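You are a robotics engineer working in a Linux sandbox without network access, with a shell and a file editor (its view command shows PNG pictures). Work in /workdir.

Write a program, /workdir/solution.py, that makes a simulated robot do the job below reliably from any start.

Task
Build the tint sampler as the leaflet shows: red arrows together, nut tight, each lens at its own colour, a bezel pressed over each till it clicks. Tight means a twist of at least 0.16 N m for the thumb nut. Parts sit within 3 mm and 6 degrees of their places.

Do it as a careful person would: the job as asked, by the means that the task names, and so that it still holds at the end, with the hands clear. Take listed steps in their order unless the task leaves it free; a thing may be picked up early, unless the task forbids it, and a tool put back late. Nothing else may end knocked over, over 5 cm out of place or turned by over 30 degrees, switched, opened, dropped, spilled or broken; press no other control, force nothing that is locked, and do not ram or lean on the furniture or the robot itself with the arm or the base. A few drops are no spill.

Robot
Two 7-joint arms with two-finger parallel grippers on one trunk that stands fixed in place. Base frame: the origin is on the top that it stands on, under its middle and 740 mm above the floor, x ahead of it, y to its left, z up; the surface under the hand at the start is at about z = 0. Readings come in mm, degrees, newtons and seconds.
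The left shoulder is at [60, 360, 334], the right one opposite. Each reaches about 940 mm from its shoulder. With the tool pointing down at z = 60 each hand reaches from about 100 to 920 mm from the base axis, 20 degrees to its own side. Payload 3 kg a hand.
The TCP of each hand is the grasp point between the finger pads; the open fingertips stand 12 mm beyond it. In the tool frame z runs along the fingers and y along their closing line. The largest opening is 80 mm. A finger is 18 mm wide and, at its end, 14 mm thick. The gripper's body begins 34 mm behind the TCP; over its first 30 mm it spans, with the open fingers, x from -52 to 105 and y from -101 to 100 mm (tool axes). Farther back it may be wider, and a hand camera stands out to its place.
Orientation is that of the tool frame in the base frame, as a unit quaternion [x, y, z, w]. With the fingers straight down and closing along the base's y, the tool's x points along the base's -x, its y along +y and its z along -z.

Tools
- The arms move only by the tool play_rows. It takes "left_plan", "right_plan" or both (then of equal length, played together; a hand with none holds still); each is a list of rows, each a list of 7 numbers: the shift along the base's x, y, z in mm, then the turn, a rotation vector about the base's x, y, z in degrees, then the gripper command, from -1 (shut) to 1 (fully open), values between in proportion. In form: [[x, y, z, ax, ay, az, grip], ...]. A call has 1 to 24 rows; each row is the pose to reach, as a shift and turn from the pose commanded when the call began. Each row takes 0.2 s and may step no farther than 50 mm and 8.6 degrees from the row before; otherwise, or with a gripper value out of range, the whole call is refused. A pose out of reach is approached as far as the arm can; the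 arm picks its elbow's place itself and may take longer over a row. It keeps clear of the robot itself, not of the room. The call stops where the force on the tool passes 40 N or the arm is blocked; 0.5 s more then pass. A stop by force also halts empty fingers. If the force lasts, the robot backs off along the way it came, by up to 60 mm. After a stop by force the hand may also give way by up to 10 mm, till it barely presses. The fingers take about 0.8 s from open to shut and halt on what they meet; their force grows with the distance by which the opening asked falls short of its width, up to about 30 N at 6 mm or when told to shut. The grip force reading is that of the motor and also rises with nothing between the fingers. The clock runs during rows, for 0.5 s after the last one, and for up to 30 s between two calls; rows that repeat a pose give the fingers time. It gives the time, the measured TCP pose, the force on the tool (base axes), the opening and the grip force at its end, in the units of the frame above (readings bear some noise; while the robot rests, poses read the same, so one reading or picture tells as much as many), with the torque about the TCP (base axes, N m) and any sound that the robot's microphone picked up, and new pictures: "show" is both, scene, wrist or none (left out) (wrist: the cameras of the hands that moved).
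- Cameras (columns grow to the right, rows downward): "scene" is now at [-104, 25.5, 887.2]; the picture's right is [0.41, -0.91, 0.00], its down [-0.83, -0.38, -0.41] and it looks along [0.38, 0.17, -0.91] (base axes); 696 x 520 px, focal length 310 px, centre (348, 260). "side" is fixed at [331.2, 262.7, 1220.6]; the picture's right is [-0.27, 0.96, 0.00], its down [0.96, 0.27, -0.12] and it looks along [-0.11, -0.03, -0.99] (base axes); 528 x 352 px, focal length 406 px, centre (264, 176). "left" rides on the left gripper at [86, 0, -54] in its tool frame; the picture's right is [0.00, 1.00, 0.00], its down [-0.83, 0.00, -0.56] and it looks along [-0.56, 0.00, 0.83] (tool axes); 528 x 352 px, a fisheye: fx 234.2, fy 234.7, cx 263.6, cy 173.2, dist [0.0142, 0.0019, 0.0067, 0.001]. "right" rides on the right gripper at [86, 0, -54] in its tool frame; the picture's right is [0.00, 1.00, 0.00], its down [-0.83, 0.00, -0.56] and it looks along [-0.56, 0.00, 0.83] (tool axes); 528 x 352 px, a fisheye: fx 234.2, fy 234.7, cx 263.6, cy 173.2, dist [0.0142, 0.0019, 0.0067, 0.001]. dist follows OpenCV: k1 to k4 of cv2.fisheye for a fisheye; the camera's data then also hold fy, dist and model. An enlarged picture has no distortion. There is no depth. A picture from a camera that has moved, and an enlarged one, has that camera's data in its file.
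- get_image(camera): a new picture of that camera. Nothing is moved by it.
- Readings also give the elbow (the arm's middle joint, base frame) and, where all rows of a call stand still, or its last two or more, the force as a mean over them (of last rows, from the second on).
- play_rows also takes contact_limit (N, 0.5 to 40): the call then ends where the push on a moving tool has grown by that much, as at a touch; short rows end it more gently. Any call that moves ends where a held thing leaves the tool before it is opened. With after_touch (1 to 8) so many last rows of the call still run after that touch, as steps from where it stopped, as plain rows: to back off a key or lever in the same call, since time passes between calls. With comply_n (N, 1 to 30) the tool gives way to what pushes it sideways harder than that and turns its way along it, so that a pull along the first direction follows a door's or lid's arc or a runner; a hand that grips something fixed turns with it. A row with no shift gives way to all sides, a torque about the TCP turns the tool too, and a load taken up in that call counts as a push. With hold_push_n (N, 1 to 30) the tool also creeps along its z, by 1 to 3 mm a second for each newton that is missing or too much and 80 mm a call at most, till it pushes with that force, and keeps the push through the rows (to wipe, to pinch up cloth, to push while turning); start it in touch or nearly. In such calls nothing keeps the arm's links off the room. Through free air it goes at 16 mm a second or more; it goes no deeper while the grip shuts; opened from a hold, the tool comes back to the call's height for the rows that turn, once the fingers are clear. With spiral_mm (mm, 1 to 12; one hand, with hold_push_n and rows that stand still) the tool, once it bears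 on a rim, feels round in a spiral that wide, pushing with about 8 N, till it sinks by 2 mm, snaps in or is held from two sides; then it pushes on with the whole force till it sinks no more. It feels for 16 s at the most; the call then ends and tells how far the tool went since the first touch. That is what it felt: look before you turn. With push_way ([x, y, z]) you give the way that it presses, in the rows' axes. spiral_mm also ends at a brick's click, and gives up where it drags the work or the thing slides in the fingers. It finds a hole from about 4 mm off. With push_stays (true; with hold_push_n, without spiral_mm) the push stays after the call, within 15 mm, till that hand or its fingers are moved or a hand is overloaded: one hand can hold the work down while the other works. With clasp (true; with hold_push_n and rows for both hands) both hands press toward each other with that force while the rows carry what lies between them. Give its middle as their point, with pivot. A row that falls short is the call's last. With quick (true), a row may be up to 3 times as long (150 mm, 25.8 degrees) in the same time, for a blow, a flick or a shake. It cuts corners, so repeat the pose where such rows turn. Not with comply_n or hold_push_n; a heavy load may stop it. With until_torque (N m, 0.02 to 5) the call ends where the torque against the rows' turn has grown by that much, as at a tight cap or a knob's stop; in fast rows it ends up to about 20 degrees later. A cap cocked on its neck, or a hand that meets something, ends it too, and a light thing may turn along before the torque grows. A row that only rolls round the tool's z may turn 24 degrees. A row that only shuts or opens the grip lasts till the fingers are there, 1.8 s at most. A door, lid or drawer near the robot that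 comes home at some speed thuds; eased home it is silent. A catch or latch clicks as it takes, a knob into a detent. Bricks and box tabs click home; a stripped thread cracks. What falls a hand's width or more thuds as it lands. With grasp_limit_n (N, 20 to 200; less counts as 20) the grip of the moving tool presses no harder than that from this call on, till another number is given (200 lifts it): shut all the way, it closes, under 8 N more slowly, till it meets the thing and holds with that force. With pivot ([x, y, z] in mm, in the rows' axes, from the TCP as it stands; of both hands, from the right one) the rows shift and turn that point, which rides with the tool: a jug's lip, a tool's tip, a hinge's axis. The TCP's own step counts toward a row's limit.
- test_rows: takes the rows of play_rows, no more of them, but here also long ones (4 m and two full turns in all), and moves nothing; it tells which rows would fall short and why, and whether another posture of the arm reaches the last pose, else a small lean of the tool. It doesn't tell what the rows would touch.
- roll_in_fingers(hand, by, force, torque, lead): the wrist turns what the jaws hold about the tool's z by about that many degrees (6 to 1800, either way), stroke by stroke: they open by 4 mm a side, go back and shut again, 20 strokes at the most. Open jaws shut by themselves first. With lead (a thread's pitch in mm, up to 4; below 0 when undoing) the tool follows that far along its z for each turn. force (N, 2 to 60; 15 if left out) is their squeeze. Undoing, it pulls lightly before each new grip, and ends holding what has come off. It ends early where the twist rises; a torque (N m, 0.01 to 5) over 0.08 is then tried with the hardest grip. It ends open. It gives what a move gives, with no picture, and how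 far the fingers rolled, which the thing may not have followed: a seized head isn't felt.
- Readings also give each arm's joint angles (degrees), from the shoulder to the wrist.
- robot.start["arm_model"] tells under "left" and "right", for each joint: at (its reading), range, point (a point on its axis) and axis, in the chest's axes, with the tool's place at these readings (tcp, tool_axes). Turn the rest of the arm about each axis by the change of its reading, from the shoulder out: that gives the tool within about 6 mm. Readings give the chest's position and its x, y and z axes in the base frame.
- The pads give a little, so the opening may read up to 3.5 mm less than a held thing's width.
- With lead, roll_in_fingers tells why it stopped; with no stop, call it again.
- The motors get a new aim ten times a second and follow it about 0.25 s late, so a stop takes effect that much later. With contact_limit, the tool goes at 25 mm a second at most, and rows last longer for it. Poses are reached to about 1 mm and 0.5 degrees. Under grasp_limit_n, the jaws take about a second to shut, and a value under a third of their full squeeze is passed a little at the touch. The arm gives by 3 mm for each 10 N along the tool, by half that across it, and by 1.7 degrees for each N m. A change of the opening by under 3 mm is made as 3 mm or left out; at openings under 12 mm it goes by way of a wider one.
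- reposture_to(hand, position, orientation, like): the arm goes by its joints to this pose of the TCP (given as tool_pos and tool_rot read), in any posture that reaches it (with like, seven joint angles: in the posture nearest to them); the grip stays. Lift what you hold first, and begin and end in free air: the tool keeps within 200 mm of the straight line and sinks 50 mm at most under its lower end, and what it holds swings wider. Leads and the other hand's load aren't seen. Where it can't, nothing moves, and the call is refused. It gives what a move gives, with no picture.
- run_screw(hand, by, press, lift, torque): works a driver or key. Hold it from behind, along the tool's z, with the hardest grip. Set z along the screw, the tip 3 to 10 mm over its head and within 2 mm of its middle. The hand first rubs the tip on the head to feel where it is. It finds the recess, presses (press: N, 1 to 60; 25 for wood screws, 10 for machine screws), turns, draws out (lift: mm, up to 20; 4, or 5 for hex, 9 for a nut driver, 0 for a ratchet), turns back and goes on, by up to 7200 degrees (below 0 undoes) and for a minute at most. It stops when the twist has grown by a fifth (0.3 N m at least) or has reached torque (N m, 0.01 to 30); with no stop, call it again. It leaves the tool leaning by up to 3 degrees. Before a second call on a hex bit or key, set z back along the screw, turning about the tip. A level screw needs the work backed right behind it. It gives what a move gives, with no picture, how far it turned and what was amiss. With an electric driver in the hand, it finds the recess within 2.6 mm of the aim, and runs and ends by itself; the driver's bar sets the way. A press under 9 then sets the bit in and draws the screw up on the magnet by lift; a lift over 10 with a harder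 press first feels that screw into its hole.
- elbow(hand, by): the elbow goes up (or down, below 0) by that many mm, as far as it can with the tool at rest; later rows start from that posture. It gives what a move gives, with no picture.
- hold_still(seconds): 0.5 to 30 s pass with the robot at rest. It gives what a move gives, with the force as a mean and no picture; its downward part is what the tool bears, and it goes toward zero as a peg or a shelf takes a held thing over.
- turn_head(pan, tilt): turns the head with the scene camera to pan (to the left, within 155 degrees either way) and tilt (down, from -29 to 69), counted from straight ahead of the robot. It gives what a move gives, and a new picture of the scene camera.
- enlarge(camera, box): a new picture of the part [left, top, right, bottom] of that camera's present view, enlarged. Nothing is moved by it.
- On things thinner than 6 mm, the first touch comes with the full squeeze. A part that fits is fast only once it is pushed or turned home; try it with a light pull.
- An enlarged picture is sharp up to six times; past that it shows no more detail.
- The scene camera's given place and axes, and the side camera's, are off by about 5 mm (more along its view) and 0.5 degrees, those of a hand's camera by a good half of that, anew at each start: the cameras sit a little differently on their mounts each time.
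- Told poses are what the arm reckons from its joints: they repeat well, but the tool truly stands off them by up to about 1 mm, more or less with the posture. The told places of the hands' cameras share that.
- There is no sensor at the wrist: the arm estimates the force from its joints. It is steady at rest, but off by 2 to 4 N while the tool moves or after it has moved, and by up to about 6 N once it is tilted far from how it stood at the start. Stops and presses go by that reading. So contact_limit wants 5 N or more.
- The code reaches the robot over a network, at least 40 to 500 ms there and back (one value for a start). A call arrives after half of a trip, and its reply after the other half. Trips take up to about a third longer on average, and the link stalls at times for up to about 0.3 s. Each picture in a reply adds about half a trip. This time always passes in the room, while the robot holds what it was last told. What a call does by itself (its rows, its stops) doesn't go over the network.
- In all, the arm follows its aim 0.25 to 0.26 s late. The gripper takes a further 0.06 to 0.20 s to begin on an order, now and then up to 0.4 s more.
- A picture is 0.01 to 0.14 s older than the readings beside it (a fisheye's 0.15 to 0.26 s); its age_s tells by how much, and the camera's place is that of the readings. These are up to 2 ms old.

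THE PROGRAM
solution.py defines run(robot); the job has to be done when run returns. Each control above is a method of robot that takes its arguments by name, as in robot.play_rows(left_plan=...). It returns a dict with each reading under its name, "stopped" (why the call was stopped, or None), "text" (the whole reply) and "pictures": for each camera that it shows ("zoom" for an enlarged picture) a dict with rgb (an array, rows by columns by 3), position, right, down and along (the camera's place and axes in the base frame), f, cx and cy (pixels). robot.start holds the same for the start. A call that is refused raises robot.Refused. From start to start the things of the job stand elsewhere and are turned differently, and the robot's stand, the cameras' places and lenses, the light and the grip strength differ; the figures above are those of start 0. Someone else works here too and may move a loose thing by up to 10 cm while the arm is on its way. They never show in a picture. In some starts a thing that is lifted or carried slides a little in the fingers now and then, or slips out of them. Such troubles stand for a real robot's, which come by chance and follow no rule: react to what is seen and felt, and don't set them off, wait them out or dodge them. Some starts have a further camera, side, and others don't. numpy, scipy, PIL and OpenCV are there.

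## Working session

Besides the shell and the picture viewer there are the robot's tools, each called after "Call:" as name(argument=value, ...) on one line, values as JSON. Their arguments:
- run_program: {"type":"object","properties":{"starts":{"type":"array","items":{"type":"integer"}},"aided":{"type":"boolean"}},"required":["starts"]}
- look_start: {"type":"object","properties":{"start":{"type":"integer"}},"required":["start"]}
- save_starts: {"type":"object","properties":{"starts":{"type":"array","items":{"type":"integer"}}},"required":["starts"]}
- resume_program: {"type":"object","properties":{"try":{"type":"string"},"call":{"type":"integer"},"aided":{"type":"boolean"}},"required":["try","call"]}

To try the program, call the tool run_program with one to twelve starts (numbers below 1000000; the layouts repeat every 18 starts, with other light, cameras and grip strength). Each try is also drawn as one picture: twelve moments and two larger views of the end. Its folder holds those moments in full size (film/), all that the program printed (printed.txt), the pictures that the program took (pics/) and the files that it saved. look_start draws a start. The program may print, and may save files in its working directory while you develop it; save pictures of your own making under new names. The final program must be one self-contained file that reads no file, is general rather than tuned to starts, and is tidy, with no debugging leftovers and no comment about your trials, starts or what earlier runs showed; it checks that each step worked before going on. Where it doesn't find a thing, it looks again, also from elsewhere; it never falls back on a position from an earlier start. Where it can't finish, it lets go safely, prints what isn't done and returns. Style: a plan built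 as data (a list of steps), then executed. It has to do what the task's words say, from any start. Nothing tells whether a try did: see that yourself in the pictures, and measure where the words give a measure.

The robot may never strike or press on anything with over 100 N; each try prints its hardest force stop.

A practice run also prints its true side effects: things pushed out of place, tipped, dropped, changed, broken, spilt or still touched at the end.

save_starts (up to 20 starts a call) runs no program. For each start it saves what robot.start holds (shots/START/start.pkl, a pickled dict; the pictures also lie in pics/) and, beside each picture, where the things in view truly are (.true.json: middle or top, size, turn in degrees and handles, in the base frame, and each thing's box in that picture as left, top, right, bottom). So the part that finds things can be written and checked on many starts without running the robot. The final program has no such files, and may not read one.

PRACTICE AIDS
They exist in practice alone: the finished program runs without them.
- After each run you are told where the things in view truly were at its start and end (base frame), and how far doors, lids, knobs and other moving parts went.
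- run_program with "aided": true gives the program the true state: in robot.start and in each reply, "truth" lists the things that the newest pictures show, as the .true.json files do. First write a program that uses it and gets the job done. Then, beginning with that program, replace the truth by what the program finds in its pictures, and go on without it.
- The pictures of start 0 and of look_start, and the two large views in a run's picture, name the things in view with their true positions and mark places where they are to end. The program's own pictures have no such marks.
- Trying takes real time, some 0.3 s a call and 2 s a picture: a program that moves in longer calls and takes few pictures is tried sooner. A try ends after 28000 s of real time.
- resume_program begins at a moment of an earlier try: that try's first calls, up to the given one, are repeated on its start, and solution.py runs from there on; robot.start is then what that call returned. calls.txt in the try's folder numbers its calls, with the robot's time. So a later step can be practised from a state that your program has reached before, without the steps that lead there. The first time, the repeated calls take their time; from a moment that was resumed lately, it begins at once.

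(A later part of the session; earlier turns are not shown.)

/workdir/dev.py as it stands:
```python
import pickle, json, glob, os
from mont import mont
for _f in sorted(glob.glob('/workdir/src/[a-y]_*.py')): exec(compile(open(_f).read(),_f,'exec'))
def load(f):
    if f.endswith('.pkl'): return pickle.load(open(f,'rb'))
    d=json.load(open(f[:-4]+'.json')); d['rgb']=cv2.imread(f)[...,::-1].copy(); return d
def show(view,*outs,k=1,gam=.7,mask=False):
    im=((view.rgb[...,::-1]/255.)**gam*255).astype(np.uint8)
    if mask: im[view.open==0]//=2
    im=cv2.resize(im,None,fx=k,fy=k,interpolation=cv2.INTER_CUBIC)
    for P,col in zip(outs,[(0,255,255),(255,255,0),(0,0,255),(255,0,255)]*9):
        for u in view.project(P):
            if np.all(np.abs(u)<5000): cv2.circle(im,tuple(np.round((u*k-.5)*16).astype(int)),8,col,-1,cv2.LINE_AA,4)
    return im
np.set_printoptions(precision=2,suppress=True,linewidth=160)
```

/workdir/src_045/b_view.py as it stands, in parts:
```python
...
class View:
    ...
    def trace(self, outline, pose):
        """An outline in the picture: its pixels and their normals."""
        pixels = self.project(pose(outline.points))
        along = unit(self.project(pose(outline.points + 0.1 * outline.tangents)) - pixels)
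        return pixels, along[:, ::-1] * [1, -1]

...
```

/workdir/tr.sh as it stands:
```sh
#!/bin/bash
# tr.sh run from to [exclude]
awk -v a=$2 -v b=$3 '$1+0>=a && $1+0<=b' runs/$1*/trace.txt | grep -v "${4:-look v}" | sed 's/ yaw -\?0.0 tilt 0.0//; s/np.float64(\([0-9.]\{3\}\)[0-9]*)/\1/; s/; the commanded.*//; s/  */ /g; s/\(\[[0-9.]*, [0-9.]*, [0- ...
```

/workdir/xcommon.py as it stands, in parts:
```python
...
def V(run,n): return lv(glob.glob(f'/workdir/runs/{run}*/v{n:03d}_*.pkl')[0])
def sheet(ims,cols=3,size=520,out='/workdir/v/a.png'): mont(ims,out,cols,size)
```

View /workdir/v/a.png

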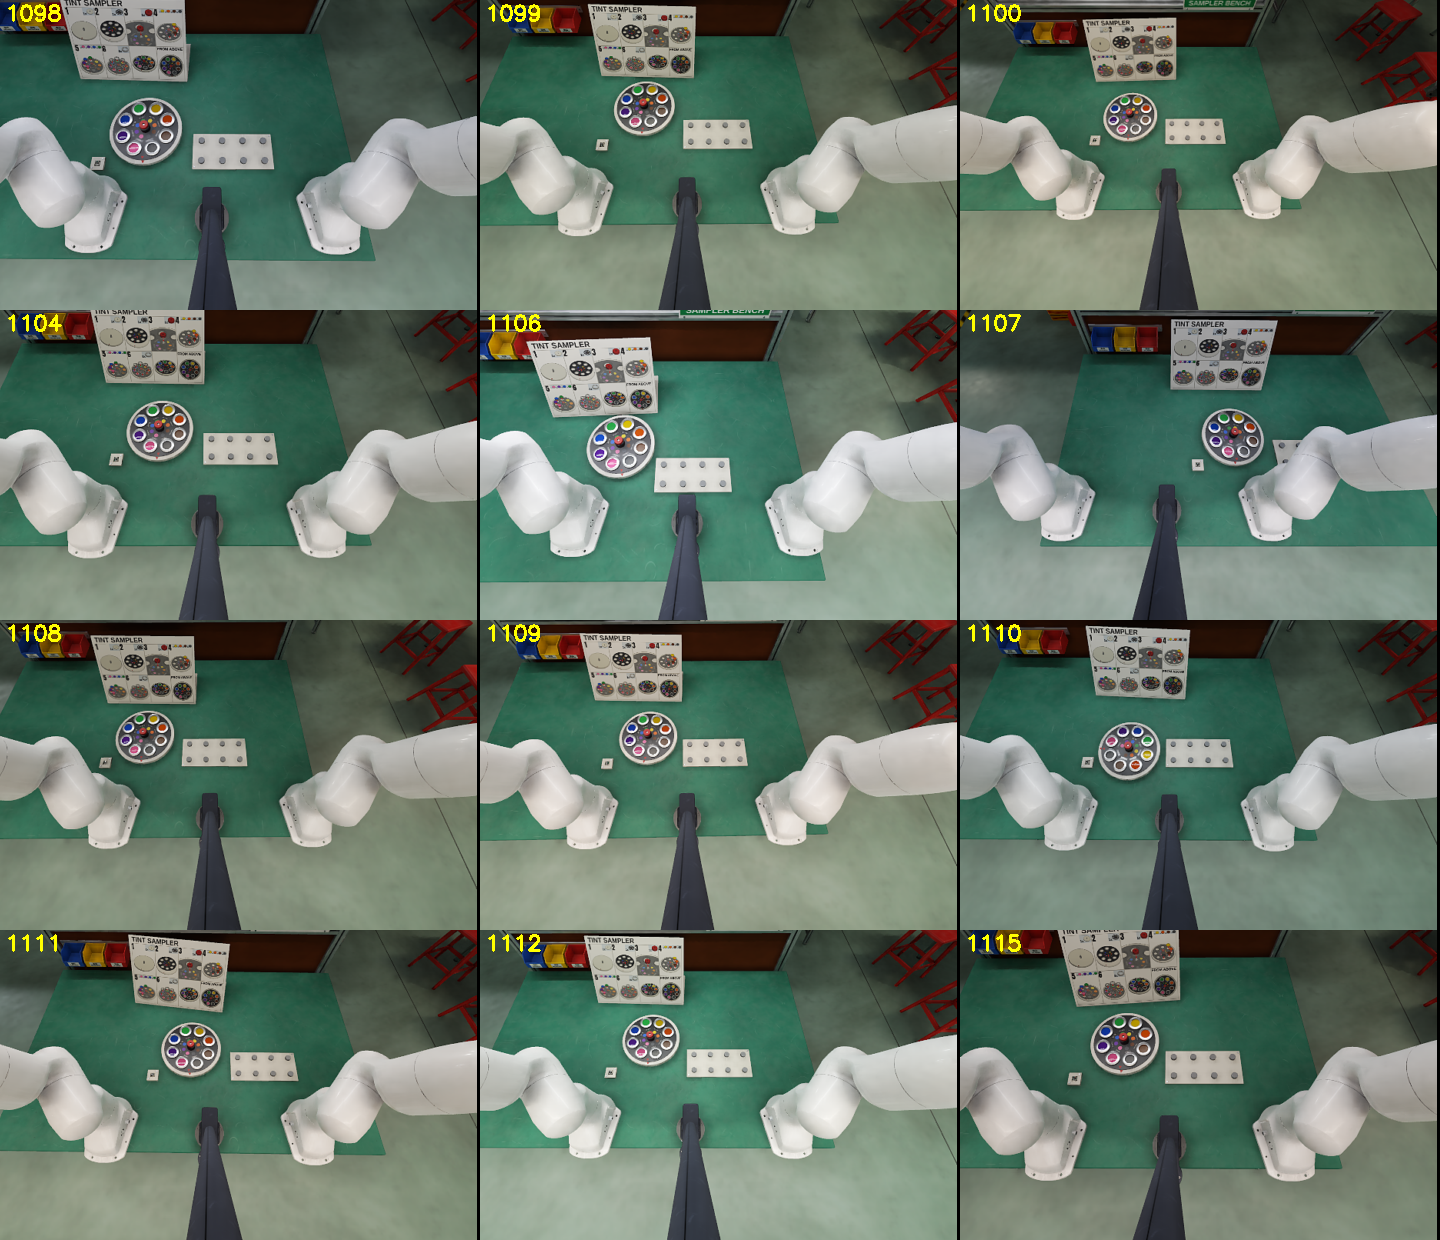

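```bash
cd /workdir; export W=165; echo 1106; ./tr.sh 046_start1106 17 160 "look v\|round\|survey" | grep -v "travel" | head -20; echo 1108; ./tr.sh 046_start1108 30 260 "look v\|round\|survey\|screw" | head -40; echo 1099; ./tr.sh 046_start1099 20 160 "look v\|round\|survey\|screw\|travel" | head -20
```

```text
1106
 17.7 calibrate True [ 84.6 -2.93 -55.55]
 17.7 calibrate True [ 89.3 1.49 -56.84]
 17.7 == STEP put the wheel on the foot, arrows together call 9
 117.3 sight foot [277.8 252.11 -0.13] yaw 179.2 tilt 0.0 was [248.4 256.57 0. ] [1.0] v001_foot
 130.1 sight wheel [177.51 681.09 0.76] yaw -81.8 tilt 0.1 was [176.9 680.16 0. ] [0.77, 0.77, 0.76] v002_wheel
 137.7 REFUSED reposture_to was refused: it found no way there; nothing moved call 80
 141.4 REFUSED reposture_to was refused: it found no way there; nothing moved call 81
 147.8 hold [ 0.12 0.12 20.06] tilt 179.8 sup 0.86 w 33.7
 156.7 rock (27, -0.5) 0.67 xy [ 0.3 -0.03] F [-0.4 -3.6 11.6] w 33.7
 159.4 sight wheel [277.92 251.93 22.85] yaw 177.9 tilt 0.0 was [278.18 252.2 22.55] [0.73, 0.73, 0.73] v004_wheel
 159.4 FIT wheel [0. 0. 0.] tilt 0.0
 159.4 FIT foot [ 0.11 -0.17 -0.98] tilt 0.0
 159.4 == STEP screw the thumb nut tight call 91
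1108
 31.8 travel left merit 1.0 [430. 640. 400.] yaw -150 [ -35. -17. -2. 127. -0. 70. -187.]
 43.4 travel left merit 19.3 [343. 282. 90.] yaw -235 [ 60. 20. -55. 147. -140. -26. -85.]
 43.4 sight foot [338.23 280.21 0.48] yaw -179.8 tilt 0.0 was [343.6 282.32 0. ] [1.0] v001_foot
 48.0 travel left merit 20.4 [239. 626. 90.] yaw -240 [-53. -3. -3. 170. -1. 13. 65.]
 49.1 sight wheel [239.81 627.75 0.92] yaw -145.0 tilt 0.1 was [239.45 626.44 0. ] [0.73, 0.73, 0.73] v002_wheel
 56.6 REFUSED reposture_to was refused: it found no way there; nothing moved call 37
 59.5 REFUSED reposture_to was refused: it found no way there; nothing moved call 38
 64.7 travel left merit 19.8 [339. 280. 90.] yaw 85 [-30. 21. 56. 148. 139. -26. -32.]
 64.7 hold [ 0.21 0.06 19.45] tilt 179.3 sup 0.76 w 33.6
 70.8 ! call 45 play_rows stopped in row 8 (left hand): the force on the tool changed by as much as was asked
 70.8 rock (27, -0.5) 22.87 xy [ 0.24 -0.6 ] F [ 0.7 -0.5 -0.2] w 33.6
 70.8 SETBACK the wheel did not go onto the post call 45
 73.9 REFUSED reposture_to was refused: it found no way there; nothing moved call 47
 73.9 REFUSED reposture_to was refused: it found no way there; nothing moved call 47
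 79.9 travel left merit 20.8 [240. 628. 90.] yaw -15 [-56. -2. -1. 170. 0. 13. -71.]
 91.9 travel left merit 19.6 [338. 280. 90.] yaw -155 [ 61. 20. -55. 148. -140. -26. -4.]
 93.0 sight foot [339.61 278.49 0.43] yaw 179.2 tilt 0.0 was [338.23 280.21 0.48] [1.0] v004_foot
 99.4 travel left merit 20.1 [241. 629. 90.] yaw -225 [-54. -2. -3. 170. -0. 12. 79.]
 100.6 sight wheel [240.48 628.29 0.82] yaw 80.2 tilt 0.1 was [240.92 628.59 0. ] [0.75, 0.75, 0.75] v005_wheel
 109.2 REFUSED reposture_to was refused: it found no way there; nothing moved call 67
 112.1 REFUSED reposture_to was refused: it found no way there; nothing moved call 68
 116.8 travel left merit 18.3 [339. 279. 90.] yaw -126 [ 61. 20. -55. 148. -139. -26. 24.]
 116.8 hold [ 0.47 0.03 20.08] tilt 179.6 sup 0.77 w 33.3
 122.8 ! call 75 play_rows stopped in row 8 (left hand): the force on the tool changed by as much as was asked
 122.8 rock (27, -0.5) 23.40 xy [ 0.24 -0.78] F [ 0.3 -0.2 -2.8] w 33.3
 122.8 SETBACK the wheel did not go onto the post call 75
 126.5 REFUSED reposture_to was refused: it found no way there; nothing moved call 77
 126.5 REFUSED reposture_to was refused: it found no way there; nothing moved call 77
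 132.8 travel left merit 20.9 [241. 628. 90.] yaw -75 [ -51. -2. -6. 170. -2. 13. -130.]
 142.9 travel left merit 19.6 [340. 278. 90.] yaw 64 [-30. 21. 57. 148. 138. -27. -52.]
 144.0 sight foot [339.99 280.85 0.49] yaw 180.0 tilt 0.0 was [339.61 278.49 0.43] [1.0] v007_foot
 148.3 travel left merit 20.2 [240. 629. 90.] yaw 90 [-56. -2. -0. 170. 0. 13. 34.]
 149.5 sight wheel [239.92 629.64 1.02] yaw -130.3 tilt 0.1 was [240.67 629.09 0. ] [0.73, 0.73, 0.73] v008_wheel
 157.2 REFUSED reposture_to was refused: it found no way there; nothing moved call 94
 157.2 REFUSED reposture_to was refused: it found no way there; nothing moved call 94
 160.8 REFUSED reposture_to was refused: it found no way there; nothing moved call 96
 166.1 travel left merit 18.7 [340. 281. 90.] yaw 40 [-30. 20. 56. 148. 140. -26. -78.]
 166.1 hold [ 0.78 0.07 20.51] tilt 179.6 sup 0.79 w 33.6
 174.7 rock (27, -0.5) 0.50 xy [-0.04 -0.85] F [-0.2 0. 6.8] w 33.6
 177.2 sight wheel [339.75 280.41 22.82] yaw 179.5 tilt 0.1 was [339.96 280.16 22.99] [0.73, 0.73, 0.73] v010_wheel
1099
 36.3 sight foot [385.17 177.18 0.24] yaw -180.0 tilt 0.0 was [385.6 188.16 0. ] [1.0] v001_foot
 41.9 sight wheel [374.07 586.62 0.98] yaw -28.9 tilt 0.2 was [375.05 587.24 0. ] [0.72, 0.71, 0.69] v002_wheel
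 52.9 hold [-0.79 -0.04 19.78] tilt 179.4 sup 0.77 w 33.2
 59.5 ! call 38 play_rows stopped in row 10 (left hand): the force on the tool changed by as much as was asked
 59.5 rock (27, -0.5) 22.09 xy [-0.34 -0.49] F [-1.4 -0.9 -0.2] w 33.2
 59.5 SETBACK the wheel did not go onto the post call 38
 74.4 sight foot [383.74 178.14 0.02] yaw -180.0 tilt 0.0 was [385.17 177.18 0.24] [1.0] v004_foot
 78.5 sight wheel [373.18 586.59 0.85] yaw -93.0 tilt 0.1 was [373.9 586.65 0. ] [0.73, 0.73, 0.73] v005_wheel
 90.1 hold [-0.03 0.1 19.51] tilt 179.5 sup 0.81 w 33.5
 98.8 rock (27, -0.5) 0.96 xy [-0.53 -1.07] F [-2.6 -5.1 4.3] w 33.5
 103.5 sight wheel [383.46 177.74 23.09] yaw 179.9 tilt 0.1 was [383.23 177.16 22.99] [0.66, 0.66, 0.66] v007_wheel
 103.5 FIT wheel [0. 0. 0.] tilt 0.1
 103.5 FIT foot [-0.28 -0.36 -1.07] tilt 0.0
 106.3 sight nut [422.66 365.12 -0.79] was [423.34 364.97 0. ] [0.87, 0.86, 0.52..] v008_nut
 123.6 hold [-1.43 0.1 15.29] tilt 179.5 sup 0.75 w 29.0
 123.6 wheel [383.55 177.05 23.19] yaw -179.9 tilt 0.0 sup 0.67
 130.4 rock (6, -1.5) -2.39 xy [0.24 1.1 ] F [ 0.1 0.8 -0.1] w 29.0
 130.4 FIT nut [ -39.47 -188. -56.48] tilt 0.0
 145.0 sight nut [383.39 177.66 52.56] was [383.55 177.05 55.69] [0.79, 0.75, 0.65..] v010_nut
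 145.0 wheel [383.31 176.95 22.99] yaw -179.9 tilt 0.0 sup 0.62
```

```bash
cd /workdir; export W=175; grep -n "40 N\|force on the tool pass\|stopped" runs/046_start1108/trace.txt runs/046_start1104/trace.txt | grep -v "as much as was asked\|torque\|twist" | cut -c1-250; echo; grep -n "SETBACK\|snap" runs/046_start1107/trace.txt | cut -c1-150; t=$(grep "nut did not go" runs/046_start1107/trace.txt | awk '{print int($1)}'); ./tr.sh 046_start1107 $((t-15)) $((t+60)) "look v\|REFUS"
```

```text
runs/046_start1108/trace.txt:351:1056.6    ! call 607 play_rows stopped in row 1 (right hand): the force on the tool passed its limit at 40 N (the readings are from after the stop); the commanded pose is now the measured one None
runs/046_start1104/trace.txt:25: 112.3    ! call 58 play_rows stopped in row 21 (left hand): the force on the tool passed its limit at 40 N (the readings are from after the stop); the commanded pose is now the measured one None
runs/046_start1104/trace.txt:89: 369.2    ! call 173 reposture_to stopped (left hand): the held thing left the tool; the commanded pose is now the measured one None
runs/046_start1104/trace.txt:90: 369.2    SETBACK the left arm did not reach its posture: stopped (left hand): the held thing left the tool; the commanded pose is now the measured one call 173

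38: 175.7    SETBACK the nut did not go onto the stud call 104
140: 550.0    SETBACK the brown lens met something over its pocket call 290
155: 583.8    SETBACK the brown lens met something over its pocket call 313
160: 594.9    SETBACK the right arm did not reach its posture: stopped (right hand): the held thing left the tool; the commanded pose is now the measu
269: 942.2    ! call 502 play_rows None snap
272: 945.5    ! call 505 play_rows None snap
290: 989.9    ! call 527 play_rows None snap
310:1040.8    ! call 553 play_rows None snap
326:1107.4    ! call 587 play_rows None snap
345:1154.9    ! call 615 play_rows None snap
359:1197.5    ! call 639 play_rows None snap
377:1237.6    ! call 662 play_rows None snap
403:1365.1    ! call 724 play_rows None snap
 168.3 travel left merit 23.1 [ 290. -270. 90.] yaw 15 [70. 39. 0. 99. -0. 42. 85.]
 169.2 hold [ 3.32 0.07 17.82] tilt 176.6 sup 0.72 w 28.6
 169.2 wheel [ 290.25 -270.24 22.91] yaw -180.0 tilt 0.0 sup 0.77
 175.7 rock (6, -1.5) 3.71 xy [ 1.37 -1.54] F [-3.3 -0.4 9.2] w 28.6
 175.7 SETBACK the nut did not go onto the stud call 104
 178.9 travel left merit 29.6 [ 399. -121. 90.] yaw 15 [ 56. 28. -1. 119. 1. 33. 69.]
 190.5 travel left merit 30.0 [ 396. -122. 90.] yaw -105 [ 53. 28. 2. 119. -2. 33. -49.]
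 191.4 sight nut [ 397.53 -122.24 -0.96] was [ 396.01 -121.53 0. ] [0.88, 0.88, 0.54..] v007_nut
 205.8 travel left merit 22.4 [ 290. -270. 90.] yaw 15 [70. 39. 0. 98. -0. 42. 85.]
 206.8 hold [-0.59 0.05 15.96] tilt 178.9 sup 0.81 w 28.6
 206.8 wheel [ 290.21 -269.96 22.87] yaw 180.0 tilt 0.0 sup 0.75
 213.5 rock (6, -1.5) 0.86 xy [-0.12 -0.06] F [-0.8 0.3 4.9] w 28.6
 213.5 FIT nut [-107.26 -147.77 -56.34] tilt 0.0
 216.5 screw 270.0 z 68.6 Tz 0.08 F [-2.6 5.6 0.4] [ 30. 54. 46. 96. -49. 50. -158.]
 226.2 travel left merit 21.8 [ 290. -270. 90.] yaw 15 [70. 39. 0. 98. -0. 42. 85.]
 227.2 sight nut [ 291.02 -269.02 52.82] was [ 290.21 -269.96 55.37] [0.78, 0.8, 0.75..] v009_nut
 227.2 wheel [ 290.14 -269.62 23.06] yaw -180.0 tilt 0.0 sup 0.78
```

```bash
cd /workdir; export W=150; ./tr.sh 046_start1107 528 680 "look v\|REFUS\|tint\|round"; echo; ./tr.sh 046_start1107 930 950 "look v\|REFUS\|tint"
```

```text
 530.4 wheel [ 289.27 -269.01 22.88] yaw -179.7 tilt 0.0 sup 0.73
 530.4 pocket [-0.23 -0.31 0.64] 0.94 0.72 v025_pocket
 530.4 FIT orange lens [-0.1 -0.66 2.87] tilt 0.1
 530.4 == STEP seat the brown lens call 279
 535.5 travel right merit 17.1 [ 184. -597. 90.] yaw -225 [ -16. 17. -57. 152. -142. -24. -62.]
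 536.8 sight brown lens [ 185.56 -598.81 21.06] was [ 184.01 -597.34 20. ] [0.97, 0.97, 0.97] v026_lens
 547.3 travel right merit 14.7 [ 259. -344. 90.] yaw -150 [ 72. 10. -80. 164. -145. -17. -71.]
 548.3 hold [ 0.08 -0.12 12.86] tilt 179.8 sup 0.99 w 38.1
 548.3 wheel [ 288.87 -268.57 22.92] yaw -179.7 tilt 0.0 sup 0.76
 550.0 ! call 290 play_rows stopped in row 4 (right hand): the arm was blocked (arm near the robot's body)
 550.0 SETBACK the brown lens met something over its pocket call 290
 558.3 travel right merit 29.8 [360. -80. 90.] yaw -150 [ 40. 8. 3. 154. -1. 18. -166.]
 562.4 ! call 297 play_rows stopped in row 11 (right hand): the force on the tool changed by as much as was asked
 565.4 travel right merit 30.6 [361. -80. 90.] yaw -150 [ 37. 8. 6. 154. -3. 18. -165.]
 566.7 sight brown lens [360.62 -79.59 1.28] was [360.51 -79.66 0. ] [0.96, 0.97, 0.97] v028_lens
 581.5 travel right merit 14.3 [ 259. -343. 90.] yaw -150 [ 73. 10. -81. 164. -145. -18. -71.]
 582.5 hold [ 0.08 -0.12 12.43] tilt 179.9 sup 0.99 w 38.1
 582.5 wheel [ 288.7 -269.22 22.87] yaw -179.9 tilt 0.0 sup 0.76
 583.8 ! call 313 play_rows stopped in row 3 (right hand): the arm was blocked (arm near the robot's body)
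 583.8 SETBACK the brown lens met something over its pocket call 313
 594.9 ! call 319 reposture_to stopped (right hand): the held thing left the tool
 594.9 SETBACK the right arm did not reach its posture: stopped (right hand): the held thing left the tool
 594.9 LEG right [-57.0, -2.0, 67.0, 160.0, -127.0, -10.0, -104.0] [-51.0, 11.0, 69.0, 156.0, -107.0, 6.0, -120.0] brown lens
 594.9 LEG right [-62.0, -15.0, 64.0, 164.0, -148.0, -27.0, -87.0] [-51.0, 11.0, 69.0, 156.0, -107.0, 6.0, -120.0] brown lens
 594.9 LEG right [-62.0, -15.0, 64.0, 164.0, -148.0, -27.0, -87.0] [-41.0, 38.0, 73.0, 148.0, -66.0, 40.0, -152.0] brown lens
 601.8 travel right merit 21.4 [ 288. -269. 301.] yaw -240 [ 74. -81. -45. 166. -44. 91. -56.]
 603.1 sight foot [ 289.88 -268.4 -0.28] yaw -179.6 tilt 0.0 was [ 288.7 -269.22 0.87] [1.0] v030_foot
 603.1 wheel [ 289.73 -268.46 22.29] yaw -179.6 tilt 0.0 sup 0.71
 603.1 inspect [('foot', 2.0, 290.0, -268.0, 0.0), ('lens', 0.77, 392.0, -152.0, 20.0), ('bezel', 0.61, 385.0, -225.0, 29.0), ('bezel', 0.61, 203.0, -
 637.2 travel right merit 1.0 [ 430. -640. 400.] yaw -210 [ -35. -17. -2. 127. -0. 70. -187.]
 637.2 survey [('bezel', 430.0, -589.0), ('bezel', 487.0, -504.0), ('bezel', 411.0, -473.0), ('bezel', 328.0, -473.0), ('bezel', 41.0, -708.0), ('beze
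 657.5 travel left merit 26.6 [ 392. -152. 89.] yaw -135 [ 55. 31. 2. 113. -2. 36. -77.]
 658.5 sight brown lens [ 393.68 -149.5 1.11] was [ 392.28 -152.02 20. ] [0.95, 0.92, 0.88] v031_lens
 670.5 travel left merit 24.8 [ 260. -343. 90.] yaw -225 [ 72. 50. 3. 80. -3. 51. -150.]
 671.5 hold [-0.7 0. 12.28] tilt 179.5 sup 0.97 w 38.1
 671.5 wheel [ 289.68 -268.5 22.84] yaw -179.8 tilt 0.0 sup 0.82
 679.3 rock (7, 1.4) 2.77 xy [ 0.44 -0.63] F [-3. 0.1 3.6] w 38.1

 930.5 hold [ 0.84 -0.11 13.85] tilt 179.5 sup 0.96 w 50.8
 930.5 wheel [ 291.29 -269.86 22.7 ] yaw -172.1 tilt 0.0 sup 0.69
 938.7 rock (7, -0.5) 1.45 xy [0.2 0.25] F [-3.1 0.4 7.3] w 51.0
 942.2 ! call 502 play_rows None snap
 942.9 pressed -1.55 w 51.0
 944.3 ! call 504 play_rows None pop
 945.5 ! call 505 play_rows None snap
 945.5 sight bezel [ 368.85 -288.89 26.66] was [ 368.69 -290.08 26.7 ] [0.93, 0.92, 0.93] v052_bezel
 945.5 FIT bezel [-0.32 -1.16 -0.04] tilt 0.0
 945.5 == STEP press a bezel over the orange lens call 506
```

```bash
cd /workdir; export W=150; echo 1104; ./tr.sh 046_start1104 100 114 "look v\|REFUS"; echo 1108;  ./tr.sh 046_start1108 1040 1075 "look v\|REFUS"; for r in 1110 1115 1104; do echo $r;  t=$(grep "did not click" runs/046_start$r/trace.txt | awk '{print int($1)}'); ./tr.sh 046_start$r $((t-62)) $((t+1)) "look v\|REFUS\|travel\|wheel"; done
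```

```text
1104
 103.8 travel left merit 20.4 [340. 180. 90.] yaw 60 [ 30. -1. 3. 168. 1. 13. 92.]
 104.9 hold [-0.79 0.09 15.67] tilt 179.2 sup 0.79 w 28.4
 104.9 wheel [340.24 180.24 22.93] yaw -179.6 tilt 0.0 sup 0.79
 112.3 ! call 58 play_rows stopped in row 21 (left hand): the force on the tool passed its limit at 40 N (the readings are from after the stop)
 112.3 rock (6, -1.5) -2.01 xy [-0.47 1.16] F [-0.2 -0.5 1.4] w 28.4
 112.3 FIT nut [-179.5 -109.88 -56.22] tilt 0.0
1108
1050.5 travel right merit 31.8 [520. -40. 90.] yaw 75 [ -3. 29. 34. 134. -4. 8. -45.]
1056.6 ! call 607 play_rows stopped in row 1 (right hand): the force on the tool passed its limit at 40 N (the readings are from after the stop)
1059.6 travel right merit 31.6 [521. -37. 90.] yaw 45 [ 34. 25. 1. 124. -1. 31. -9.]
1060.9 sight bezel [521.46 -37.77 0.82] was [520.36 -37.1 0. ] [0.88, 0.4, 0.87..] v076_bezel
1074.2 travel right merit 24.4 [414. 309. 90.] yaw -270 [ 61. 55. 2. 69. -2. 56. -27.]
1110
 704.2 hold [ 0.53 -0.06 13.63] tilt 179.4 sup 0.92 w 51.1
 712.3 ! call 392 play_rows stopped in row 20 (left hand): the force on the tool changed by as much as was asked
 712.3 rock (7, -0.5) 1.42 xy [ 0.61 -0.32] F [0.9 0.3 0.2] w 50.7
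 714.5 pressed 1.12 w 50.7
 717.3 sight bezel [201.87 197.34 29.33] was [201.28 197.17 27.45] [0.95, 0.95, 0.95] v050_bezel
 720.2 ! call 399 play_rows stopped in row 2 (left hand): the arm was blocked (arm near the robot's body)
 720.2 SETBACK the left hand stopped: stopped in row 2 (left hand): the arm was blocked (arm near the robot's body)
 726.3 sight bezel [201.41 197.8 29.51] was [201.87 197.34 29.33] [0.94, 0.94, 0.94] v051_bezel
 731.4 pressed 0.09 w 35.9
 732.7 sight bezel [201.14 197.97 29.07] yaw 0.0 tilt 1.0 was [201.41 197.8 29.51] [0.9, 0.9, 0.89..] v052_bezel
 753.0 sight bezel [202.02 198.71 29.83] yaw 0.0 tilt 1.0 was [201.14 197.97 29.07] [0.86, 0.47, 0.86..] v053_bezel
 764.9 SETBACK the bezel did not click call 423
1115
 701.3 hold [ 0.05 0.05 14.95] tilt 179.4 sup 0.97 w 51.3
 710.8 rock (7, -0.5) 1.45 xy [-0.02 -0.41] F [-3. 1.8 6.6] w 51.3
 716.8 pressed 0.95 w 51.0
 719.7 sight bezel [432.84 129.81 29.37] was [432.88 130.2 27.2 ] [0.95, 0.95, 0.95] v043_bezel
 734.2 pressed -0.27 w 36.0
 735.7 sight bezel [432.77 129.93 28.43] was [432.84 129.81 29.37] [0.95, 0.95, 0.94] v044_bezel
 739.8 sight bezel [432.74 129.8 28.35] was [432.77 129.93 28.43] [0.95, 0.95, 0.95] v045_bezel
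 750.7 SETBACK the bezel did not click call 346
1104
 924.0 hold [ 0.52 -0.14 14.32] tilt 179.4 sup 0.98 w 51.6
 932.2 rock (7, -0.5) 1.85 xy [0. 0.69] F [0.3 2.2 6.6] w 51.6
 936.5 hold [ 0.57 -0.11 14.01] tilt 179.6 sup 0.96 w 51.6
 945.0 rock (7, -0.5) 1.23 xy [ 1.08 -1.43] F [-0.2 -4.6 3.2] w 51.6
 949.6 pressed 1.03 w 51.6
 952.6 sight bezel [266.17 147.58 27.68] was [265.02 149.16 26.86] [0.91, 0.91, 0.91] v057_bezel
 961.7 pressed 0.22 w 35.6
 963.0 sight bezel [265.84 148.35 27.86] was [266.17 147.58 27.68] [0.91, 0.91, 0.91] v058_bezel
 967.3 sight bezel [265.64 148.28 27.8 ] was [265.84 148.35 27.86] [0.96, 0.96, 0.96] v059_bezel
 976.7 SETBACK the bezel did not click call 495
```

```bash
cd /workdir; cat runs/0[34]*/trace.txt | grep "! call" | awk '{print $NF}' | sort | uniq -c | sort -rn | head; grep -n "pop" runs/0*/trace.txt | cut -c1-120; sed -n 603,609p runs/046_start1108/calls.txt | cut -c1-200; W=170 ./tr.sh 046_start1108 1020 1052 "look v"; python - <<'E'
from xcommon import *
ims=[]
for r,n in (('046_start1108',1),('046_start1108',4),('046_start1099',1),('046_start1100',1)):
    v=V(r,n); ims.append(show(v,k=1.3))
sheet(ims,2,690)
E
```

```text
    272 None
    228 snap
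      5 thud
      1 pop
runs/046_start1107/trace.txt:271: 944.3    ! call 504 play_rows None pop
603 1049.0 s play_rows
604 1050.5 s reposture_to
605 1051.4 s play_rows
606 1055.8 s play_rows
607 1056.6 s play_rows
608 1057.8 s play_rows
609 1059.6 s reposture_to
1025.5 rock (7, -0.5) 1.70 xy [0.21 0.24] F [ 0.2 -1.7 2.7] w 52.1
1028.9 ! call 590 play_rows None snap
1029.6 pressed 0.40 w 52.1
1032.7 sight bezel [370.77 352.02 26.93] was [370.94 352.49 26.56] [0.94, 0.94, 0.94] v074_bezel
1032.7 FIT bezel [0.17 0.47 0.38] tilt 0.0
1032.7 == STEP press a bezel over the green lens call 595
1038.6 travel right merit 26.7 [596. 11. 90.] yaw 70 [ 8. 37. 25. 116. -5. 16. -38.]
1039.9 sight bezel [589.69 10.82 0.7 ] was [594.83 11.11 0. ] [0.98, 0.98, 0.46] v075_bezel
1050.5 travel right merit 31.8 [520. -40. 90.] yaw 75 [ -3. 29. 34. 134. -4. 8. -45.]
```

View /workdir/v/a.png

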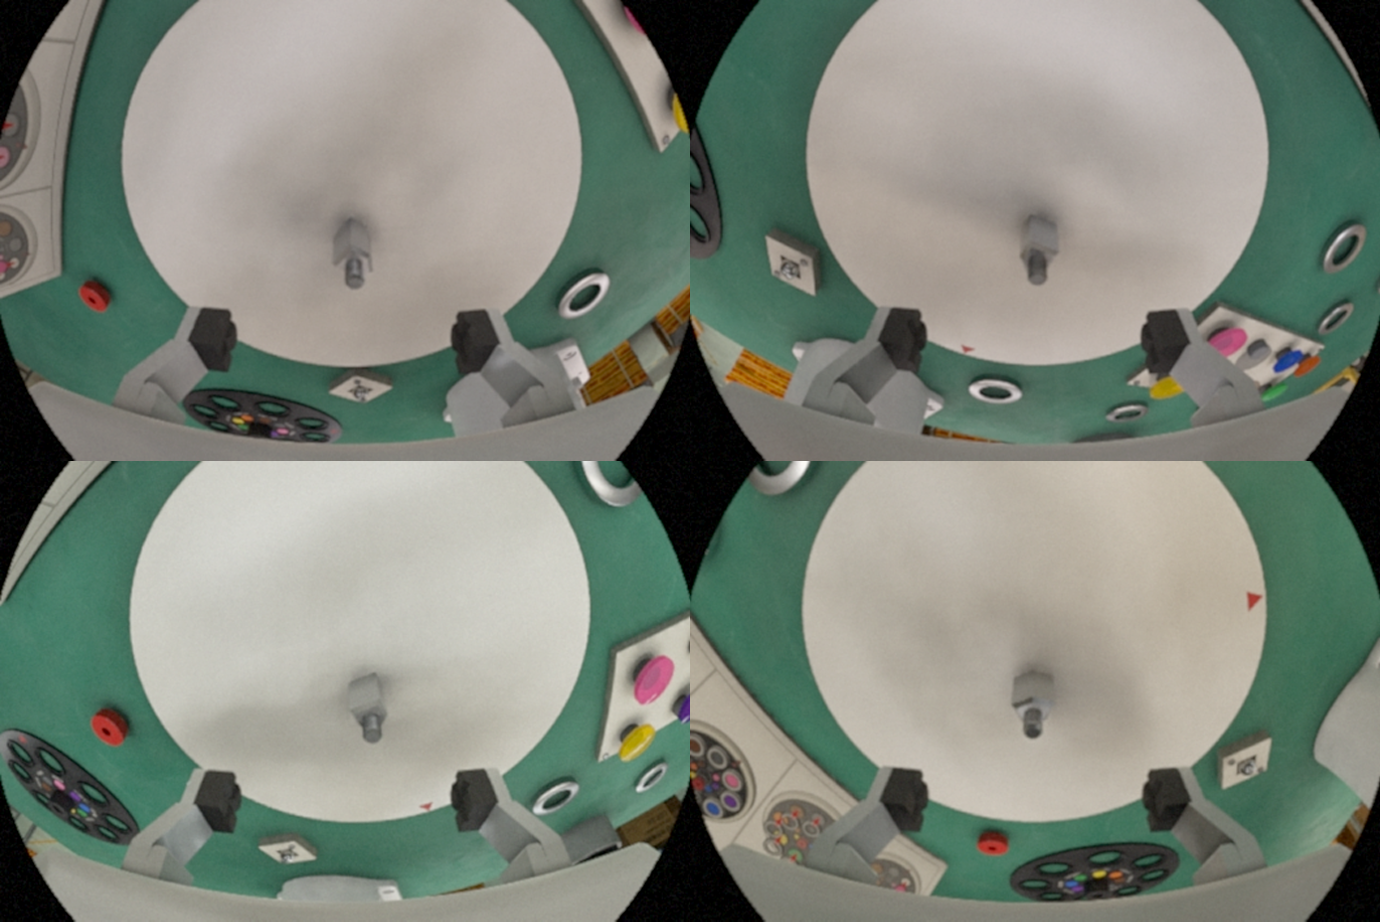

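```bash
cd /workdir; cat > t49.py <<'E'
import re,glob,numpy as np
rows=[]
for f in sorted(glob.glob('runs/0[34]*/trace.txt')):
    if f<'runs/036': continue
    L=open(f).read().split('\n')
    for i,l in enumerate(L):
        m=re.search(r'travel (\w+) merit ([\d.]+) \[(.*?)\] yaw (-?\d+) \[(.*?)\]',l)
        if not m: continue
        q=np.array(m[5].split(),float); p=np.array(m[3].split(),float)
        if p[2]>100: continue
        nxt=[]
        for l2 in L[i+1:]:
            if 'travel' in l2: break
            nxt.append(l2)
        b=any('blocked' in x for x in nxt); low=any(k in x for x in nxt for k in('rock','hold','sight lens','lens [','bezel [','screw'))
        if b or (abs(q[2])>58 and q[3]>157): rows.append((b,f[5:18],m[1],m[2],p,q))
for r in sorted(rows,key=lambda r:(-r[0],abs(r[5][2])))[:70]: print('BLOCK' if r[0] else '     ',r[1],r[2][0],r[3],r[4].astype(int).tolist(),r[5].astype(int).tolist())
print(len(rows))
E
python t49.py
```

```text
BLOCK 038_start81/t r 20.6 [365, -242, 90] [19, -2, 2, 169, -1, 13, -143]
BLOCK 045_start1031 l 12.5 [160, 80, 89] [12, 31, 11, 166, 98, 87, -18]
BLOCK 046_start1110 l 16.4 [202, 198, 90] [110, 11, -73, 161, -144, -19, 93]
BLOCK 046_start1111 r 20.9 [252, -444, 90] [42, 12, -79, 163, -141, -19, 91]
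BLOCK 038_start80/t r 16.6 [211, -230, 90] [108, 9, -80, 164, -148, -17, -62]
BLOCK 046_start1107 r 14.7 [259, -344, 90] [72, 10, -80, 164, -145, -17, -71]
BLOCK 046_start1107 r 14.3 [259, -343, 90] [73, 10, -81, 164, -145, -18, -71]
      038_start81/t r 9.4 [-1, -491, 90] [-59, 17, -60, 162, -156, -26, -38]
      041_start99/t r 12.1 [169, -455, 90] [-83, 15, 60, 164, 146, -28, 25]
      038_start81/t r 11.0 [-5, -492, 90] [-60, 17, -61, 161, -156, -27, -39]
      038_start81/t r 10.6 [-2, -491, 90] [-59, 17, -61, 162, -155, -27, -40]
      038_start81/t r 8.8 [-1, -491, 90] [-58, 17, -61, 162, -156, -27, -38]
      038_start81/t r 8.3 [-2, -491, 90] [-59, 17, -61, 162, -156, -26, -39]
      046_start1107 r 6.1 [-3, -492, 90] [-46, 25, -64, 160, -156, -29, -55]
      036_start60/t r 14.5 [200, -348, 90] [-66, 24, 66, 161, 155, -29, 55]
      038_start81/t r 9.7 [-1, -492, 90] [-49, 19, -66, 162, -156, -26, -50]
      038_start81/t r 11.0 [-1, -491, 90] [-49, 18, -66, 162, -156, -26, -50]
      038_start81/t r 9.0 [-1, -491, 90] [-49, 18, -66, 162, -156, -26, -49]
      036_start54/t l 28.0 [74, 219, 90] [11, 25, 67, 161, 155, -28, 59]
      036_start60/t r 15.8 [120, -200, 90] [144, 27, -67, 158, -156, -29, -66]
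      036_start63/t r 10.4 [171, -457, 90] [33, 25, -67, 160, -155, -29, -60]
      038_start81/t r 10.0 [-2, -491, 90] [-49, 18, -67, 163, -156, -26, -50]
      038_start81/t r 9.4 [-1, -490, 90] [-49, 18, -67, 163, -156, -26, -50]
      038_start81/t r 17.0 [181, -542, 90] [-114, 12, 68, 160, 146, -19, -73]
      046_start1107 r 15.4 [274, -347, 90] [-54, 10, 68, 160, 149, -18, 74]
      036_start62/t l 22.2 [250, 255, 90] [87, 11, -69, 160, -147, -19, -130]
      038_start72/t r 18.2 [180, -183, 90] [114, 10, -69, 161, -148, -18, -30]
      042_start1013 r 21.0 [280, -360, 90] [-58, 11, 70, 160, 144, -19, -14]
      046_start1110 l 22.2 [202, 198, 90] [108, 11, -70, 161, -146, -19, -10]
      038_start78/t r 21.2 [280, -401, 90] [-69, 12, 71, 160, 142, -20, -172]
      046_start1104 r 17.7 [230, -226, 90] [98, 11, -71, 160, -145, -19, -36]
      046_start1107 r 17.4 [181, -542, 90] [3, 12, -71, 161, -144, -19, 17]
      036_start54/t r 18.3 [180, -182, 90] [116, 12, -72, 161, -144, -19, -35]
      036_start62/t l 17.9 [248, 257, 90] [-32, 11, 72, 161, 146, -18, 87]
      038_start80/t l 20.8 [249, 270, 90] [86, 10, -72, 162, -147, -18, -87]
      038_start80/t l 21.3 [246, 258, 90] [89, 11, -72, 161, -147, -18, -54]
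      042_start1010 r 18.6 [226, -229, 90] [99, 10, -72, 161, -147, -18, -50]
      042_start1015 r 17.8 [235, -227, 90] [98, 12, -72, 160, -143, -19, -40]
      046_start1107 r 15.4 [271, -346, 90] [-56, 10, 72, 161, 146, -18, 32]
      046_start1107 r 16.7 [275, -347, 90] [-57, 12, 72, 161, 144, -19, 34]
      046_start1111 r 17.0 [83, -143, 90] [145, 12, -72, 161, -143, -19, 98]
      038_start80/t r 16.8 [128, -124, 90] [14, 19, 73, 158, 131, -24, 88]
      038_start81/t r 11.1 [-2, -491, 89] [-50, 22, -73, 164, -145, -29, -53]
      038_start81/t r 10.8 [-1, -491, 90] [-50, 23, -73, 164, -144, -29, -54]
      046_start1098 r 18.1 [180, -182, 90] [-6, 12, 73, 161, 144, -19, 57]
      038_start81/t r 15.5 [242, -463, 90] [-92, 10, 74, 162, 146, -18, 59]
      038_start81/t r 10.7 [261, -345, 90] [-59, 8, 74, 163, 150, -17, 88]
      045_start1032 r 18.5 [117, -149, 90] [13, 12, 74, 161, 142, -19, -117]
      046_start1104 r 21.2 [279, -402, 90] [-72, 13, 74, 161, 140, -20, -170]
      046_start1106 r 17.3 [129, -125, 90] [13, 19, 74, 158, 130, -25, -92]
      046_start1107 r 17.8 [245, -462, 90] [33, 11, -74, 162, -145, -18, -29]
      046_start1107 r 14.6 [272, -347, 90] [-59, 12, 74, 162, 144, -19, 80]
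      036_start63/t r 28.3 [81, -120, 90] [147, 19, -75, 159, -130, -24, 100]
      038_start81/t r 11.7 [260, -345, 90] [-59, 9, 75, 163, 148, -17, 46]
      036_start62/t l 21.5 [248, 258, 90] [-34, 12, 76, 162, 141, -19, -36]
      038_start80/t l 22.6 [270, 476, 90] [33, 19, -76, 159, -130, -24, -44]
      038_start80/t l 14.9 [246, 257, 90] [93, 12, -76, 162, -142, -19, 100]
      038_start80/t r 23.1 [280, -278, 90] [83, 18, -76, 160, -131, -24, 36]
      044_start1023 r 30.9 [387, -312, 90] [-76, 12, 76, 158, 0, 35, -143]
      046_start1111 r 21.0 [252, -443, 90] [40, 11, -76, 162, -144, -19, 95]
      038_start80/t r 22.7 [280, -280, 90] [83, 18, -77, 160, -131, -23, 20]
      038_start89/t r 22.7 [280, -439, 90] [-83, 18, 77, 160, 130, -24, -19]
      038_start89/t r 22.6 [281, -439, 90] [-83, 18, 77, 160, 130, -23, -19]
      041_start85/t r 20.1 [251, -440, 90] [42, 11, -77, 162, -144, -18, -9]
      041_start87/t l 16.8 [222, 234, 90] [103, 11, -77, 163, -145, -18, -22]
      046_start1107 r 15.4 [260, -344, 90] [70, 9, -77, 163, -147, -17, -69]
      038_start81/t r 16.0 [261, -345, 90] [-62, 10, 78, 163, 146, -18, 19]
      036_start60/t l 14.6 [80, 160, 89] [18, 10, 79, 164, 145, -17, 25]
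      036_start60/t l 29.9 [307, 105, 90] [-47, 29, 79, 158, -63, 32, 44]
      038_start81/t r 12.0 [260, -344, 90] [-62, 10, 79, 163, 146, -18, 50]
83
```

```bash
cd /workdir; export W=190; echo 1106; ./tr.sh 046_start1106 530 575 "look v\|REFUS\|tint\|wheel"; ./tr.sh 046_start1106 1052 1200 "look v\|REFUS\|tint\|wheel\|round" | head -24; for r in 1108 1098; do echo $r;  t=$(grep "not where it was" runs/046_start$r/trace.txt | awk '{print int($1)}'); ./tr.sh 046_start$r $((t-3)) $((t+75)) "look v\|REFUS\|wheel\|round" | head -9; done
```

```text
1106
 533.7 travel left merit 24.7 [147. -64. 90.] yaw -165 [ 75. 10. 3. 150. -2. 20. -85.]
 535.0 sight brown lens [138.51 -62.11 21.1 ] yaw 31.2 tilt 46.8 was [146.52 -64.1 20. ] [0.31, 0.27, 0.23..] v025_lens
 535.0 SETBACK the brown lens has to be taken another way call 288
 541.2 travel left merit 15.9 [140. -61. 90.] yaw -143 [ 8. 23. 61. 155. -2. 9. -74.]
 541.2 sight brown lens [137.72 -61.08 21.88] yaw -29.8 tilt 40.1 was [138.51 -62.11 21.1 ] [0.27, 0.24, 0.22..] v026_lens
 541.2 SETBACK the brown lens has to be taken another way call 291
 547.2 travel left merit 23.8 [139. -62. 90.] yaw -222 [ 76. 10. 3. 150. -2. 20. -141.]
 547.2 sight brown lens [139.03 -60.77 21.41] yaw -60.4 tilt 27.3 was [137.72 -61.08 21.88] [0.33, 0.36, 0.25..] v027_lens
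 559.4 travel left merit 31.2 [ 280. -280. 90.] yaw -240 [ 72. 40. -1. 97. 1. 43. -170.]
 563.4 ! call 303 play_rows stopped in row 11 (left hand): the force on the tool changed by as much as was asked
 567.8 travel left merit 31.2 [ 280. -280. 90.] yaw -180 [ 70. 40. 2. 97. -2. 43. -108.]
 569.1 sight brown lens [ 276.37 -275.39 1.46] was [ 280.12 -280.45 0. ] [0.97, 0.98, 0.97] v028_lens
1054.2 rock (7, -0.5) 0.97 xy [-0.27 -0.16] F [0.5 0.4 1.9] w 52.1
1056.6 ! call 587 play_rows None snap
1057.3 pressed -0.23 w 52.1
1059.7 sight bezel [249.31 174.65 26.91] was [249.28 174.77 27.15] [0.9, 0.9, 0.9..] v070_bezel
1059.7 FIT bezel [ 0.03 -0.12 -0.25] tilt 0.0
1059.7 == STEP press a bezel over the green lens call 591
1070.6 SETBACK there is no clear route for the left arm call 593
1070.6 SETBACK there is no clear route for the left arm call 593
1081.6 travel right merit 16.9 [-27. 160. 90.] yaw -180 [ 27. 50. 63. 130. -45. 34. -59.]
1082.9 sight bezel [-32.63 161.1 0.6 ] was [-26.32 160.19 0. ] [0.85, 0.84, 0.4..] v071_bezel
1091.6 SETBACK the bezel is not where it was call 603
1099.5 travel right merit 28.7 [277. 250. 301.] yaw -225 [ 12. 50. 80. 95. -50. 79. -36.]
1100.9 sight foot [276.64 249.9 -0.03] yaw 2.2 tilt 0.0 was [276.65 249.94 1.15] [1.0] v072_foot
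1100.9 inspect [('foot', 2.0, 276.0, 250.0, 1.0)]
1111.3 survey [('bezel', -33.0, 161.0)]
1111.3 SETBACK there is no clear route for the left arm call 622
1111.3 SETBACK there is no clear route for the left arm call 622
1111.3 SETBACK there is no clear route for the left arm call 622
1135.3 travel right merit 12.4 [-32. 161. 90.] yaw -180 [ 28. 51. 63. 130. -46. 34. -58.]
1136.3 sight bezel [-32.91 161.33 0.56] was [-32.77 160.63 0. ] [0.86, 0.84, 0.54..] v073_bezel
1150.8 travel right merit 29.8 [321. 40. 90.] yaw -210 [ -2. 27. 51. 140. -3. 27. -100.]
1160.8 travel right merit 28.0 [319. 40. 90.] yaw -240 [ 1. 26. 51. 139. -42. 31. -34.]
1162.1 sight bezel [318.69 40.99 0.66] was [318.4 40.7 0. ] [0.86, 0.86, 0.85..] v074_bezel
1175.8 travel right merit 20.9 [204. 216. 90.] yaw 90 [ 74. 29. 2. 118. -2. 34. -13.]
1108
 831.8 SETBACK the bezel is not where it was call 484
 837.4 travel right merit 30.9 [340. 279. 301.] yaw 30 [65. 28. 2. 84. -1. 68. 37.]
 838.7 sight foot [341.1 277.84 0.12] yaw 179.6 tilt 0.0 was [339.6 278.55 0.85] [1.0] v062_foot
 838.7 inspect [('foot', 2.0, 341.0, 278.0, 1.0), ('bezel', 0.61, 385.0, 182.0, 30.0), ('bezel', 0.6, 277.0, 363.0, 30.0)]
 851.2 survey [('bezel', 105.0, 143.0), ('bezel', 133.0, 228.0), ('bezel', 167.0, -88.0), ('bezel', 593.0, 12.0)]
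 869.8 travel right merit 28.7 [104. 143. 90.] yaw -120 [ 31. 30. 50. 134. -44. 34. -125.]
 870.8 sight bezel [105.21 142.63 0.38] was [104.98 142.98 0. ] [0.94, 0.95, 0.5] v063_bezel
 883.0 travel right merit 24.9 [267. 309. 90.] yaw 90 [ 72. 44. 1. 90. -1. 46. -16.]
 883.9 hold [ 0.6 0.01 14.11] tilt 179.5 sup 0.97 w 51.8
1098
 801.2 SETBACK the bezel is not where it was call 453
 806.2 travel right merit 31.3 [289. 230. 301.] yaw 60 [ 67. 16. 2. 102. -1. 62. 10.]
 807.6 sight foot [291.35 231.91 1. ] yaw 179.9 tilt 0.0 was [289.45 229.91 1.67] [1.0] v056_foot
 807.6 inspect [('foot', 2.0, 292.0, 232.0, 1.0), ('bezel', 0.61, 376.0, 168.0, 31.0), ('bezel', 0.59, 196.0, 276.0, 31.0)]
 819.2 survey [('bezel', 418.0, -301.0), ('bezel', 75.0, 218.0), ('bezel', 105.0, 67.0), ('bezel', 241.0, -278.0), ('bezel', 346.0, 51.0)]
 837.6 travel right merit 30.4 [ 418. -300. 90.] yaw -195 [ 6. 2. 3. 162. -1. 15. -155.]
 838.8 sight bezel [ 416.27 -300.2 0.81] was [ 417.89 -301. 0. ] [0.79, 0.78, 0.77..] v057_bezel
 853.5 travel right merit 23.8 [217. 203. 90.] yaw -270 [ 75. 28. -1. 120. 0. 33. -16.]
 854.6 hold [ 0.19 -0.05 13.71] tilt 179.8 sup 0.95 w 50.7
```

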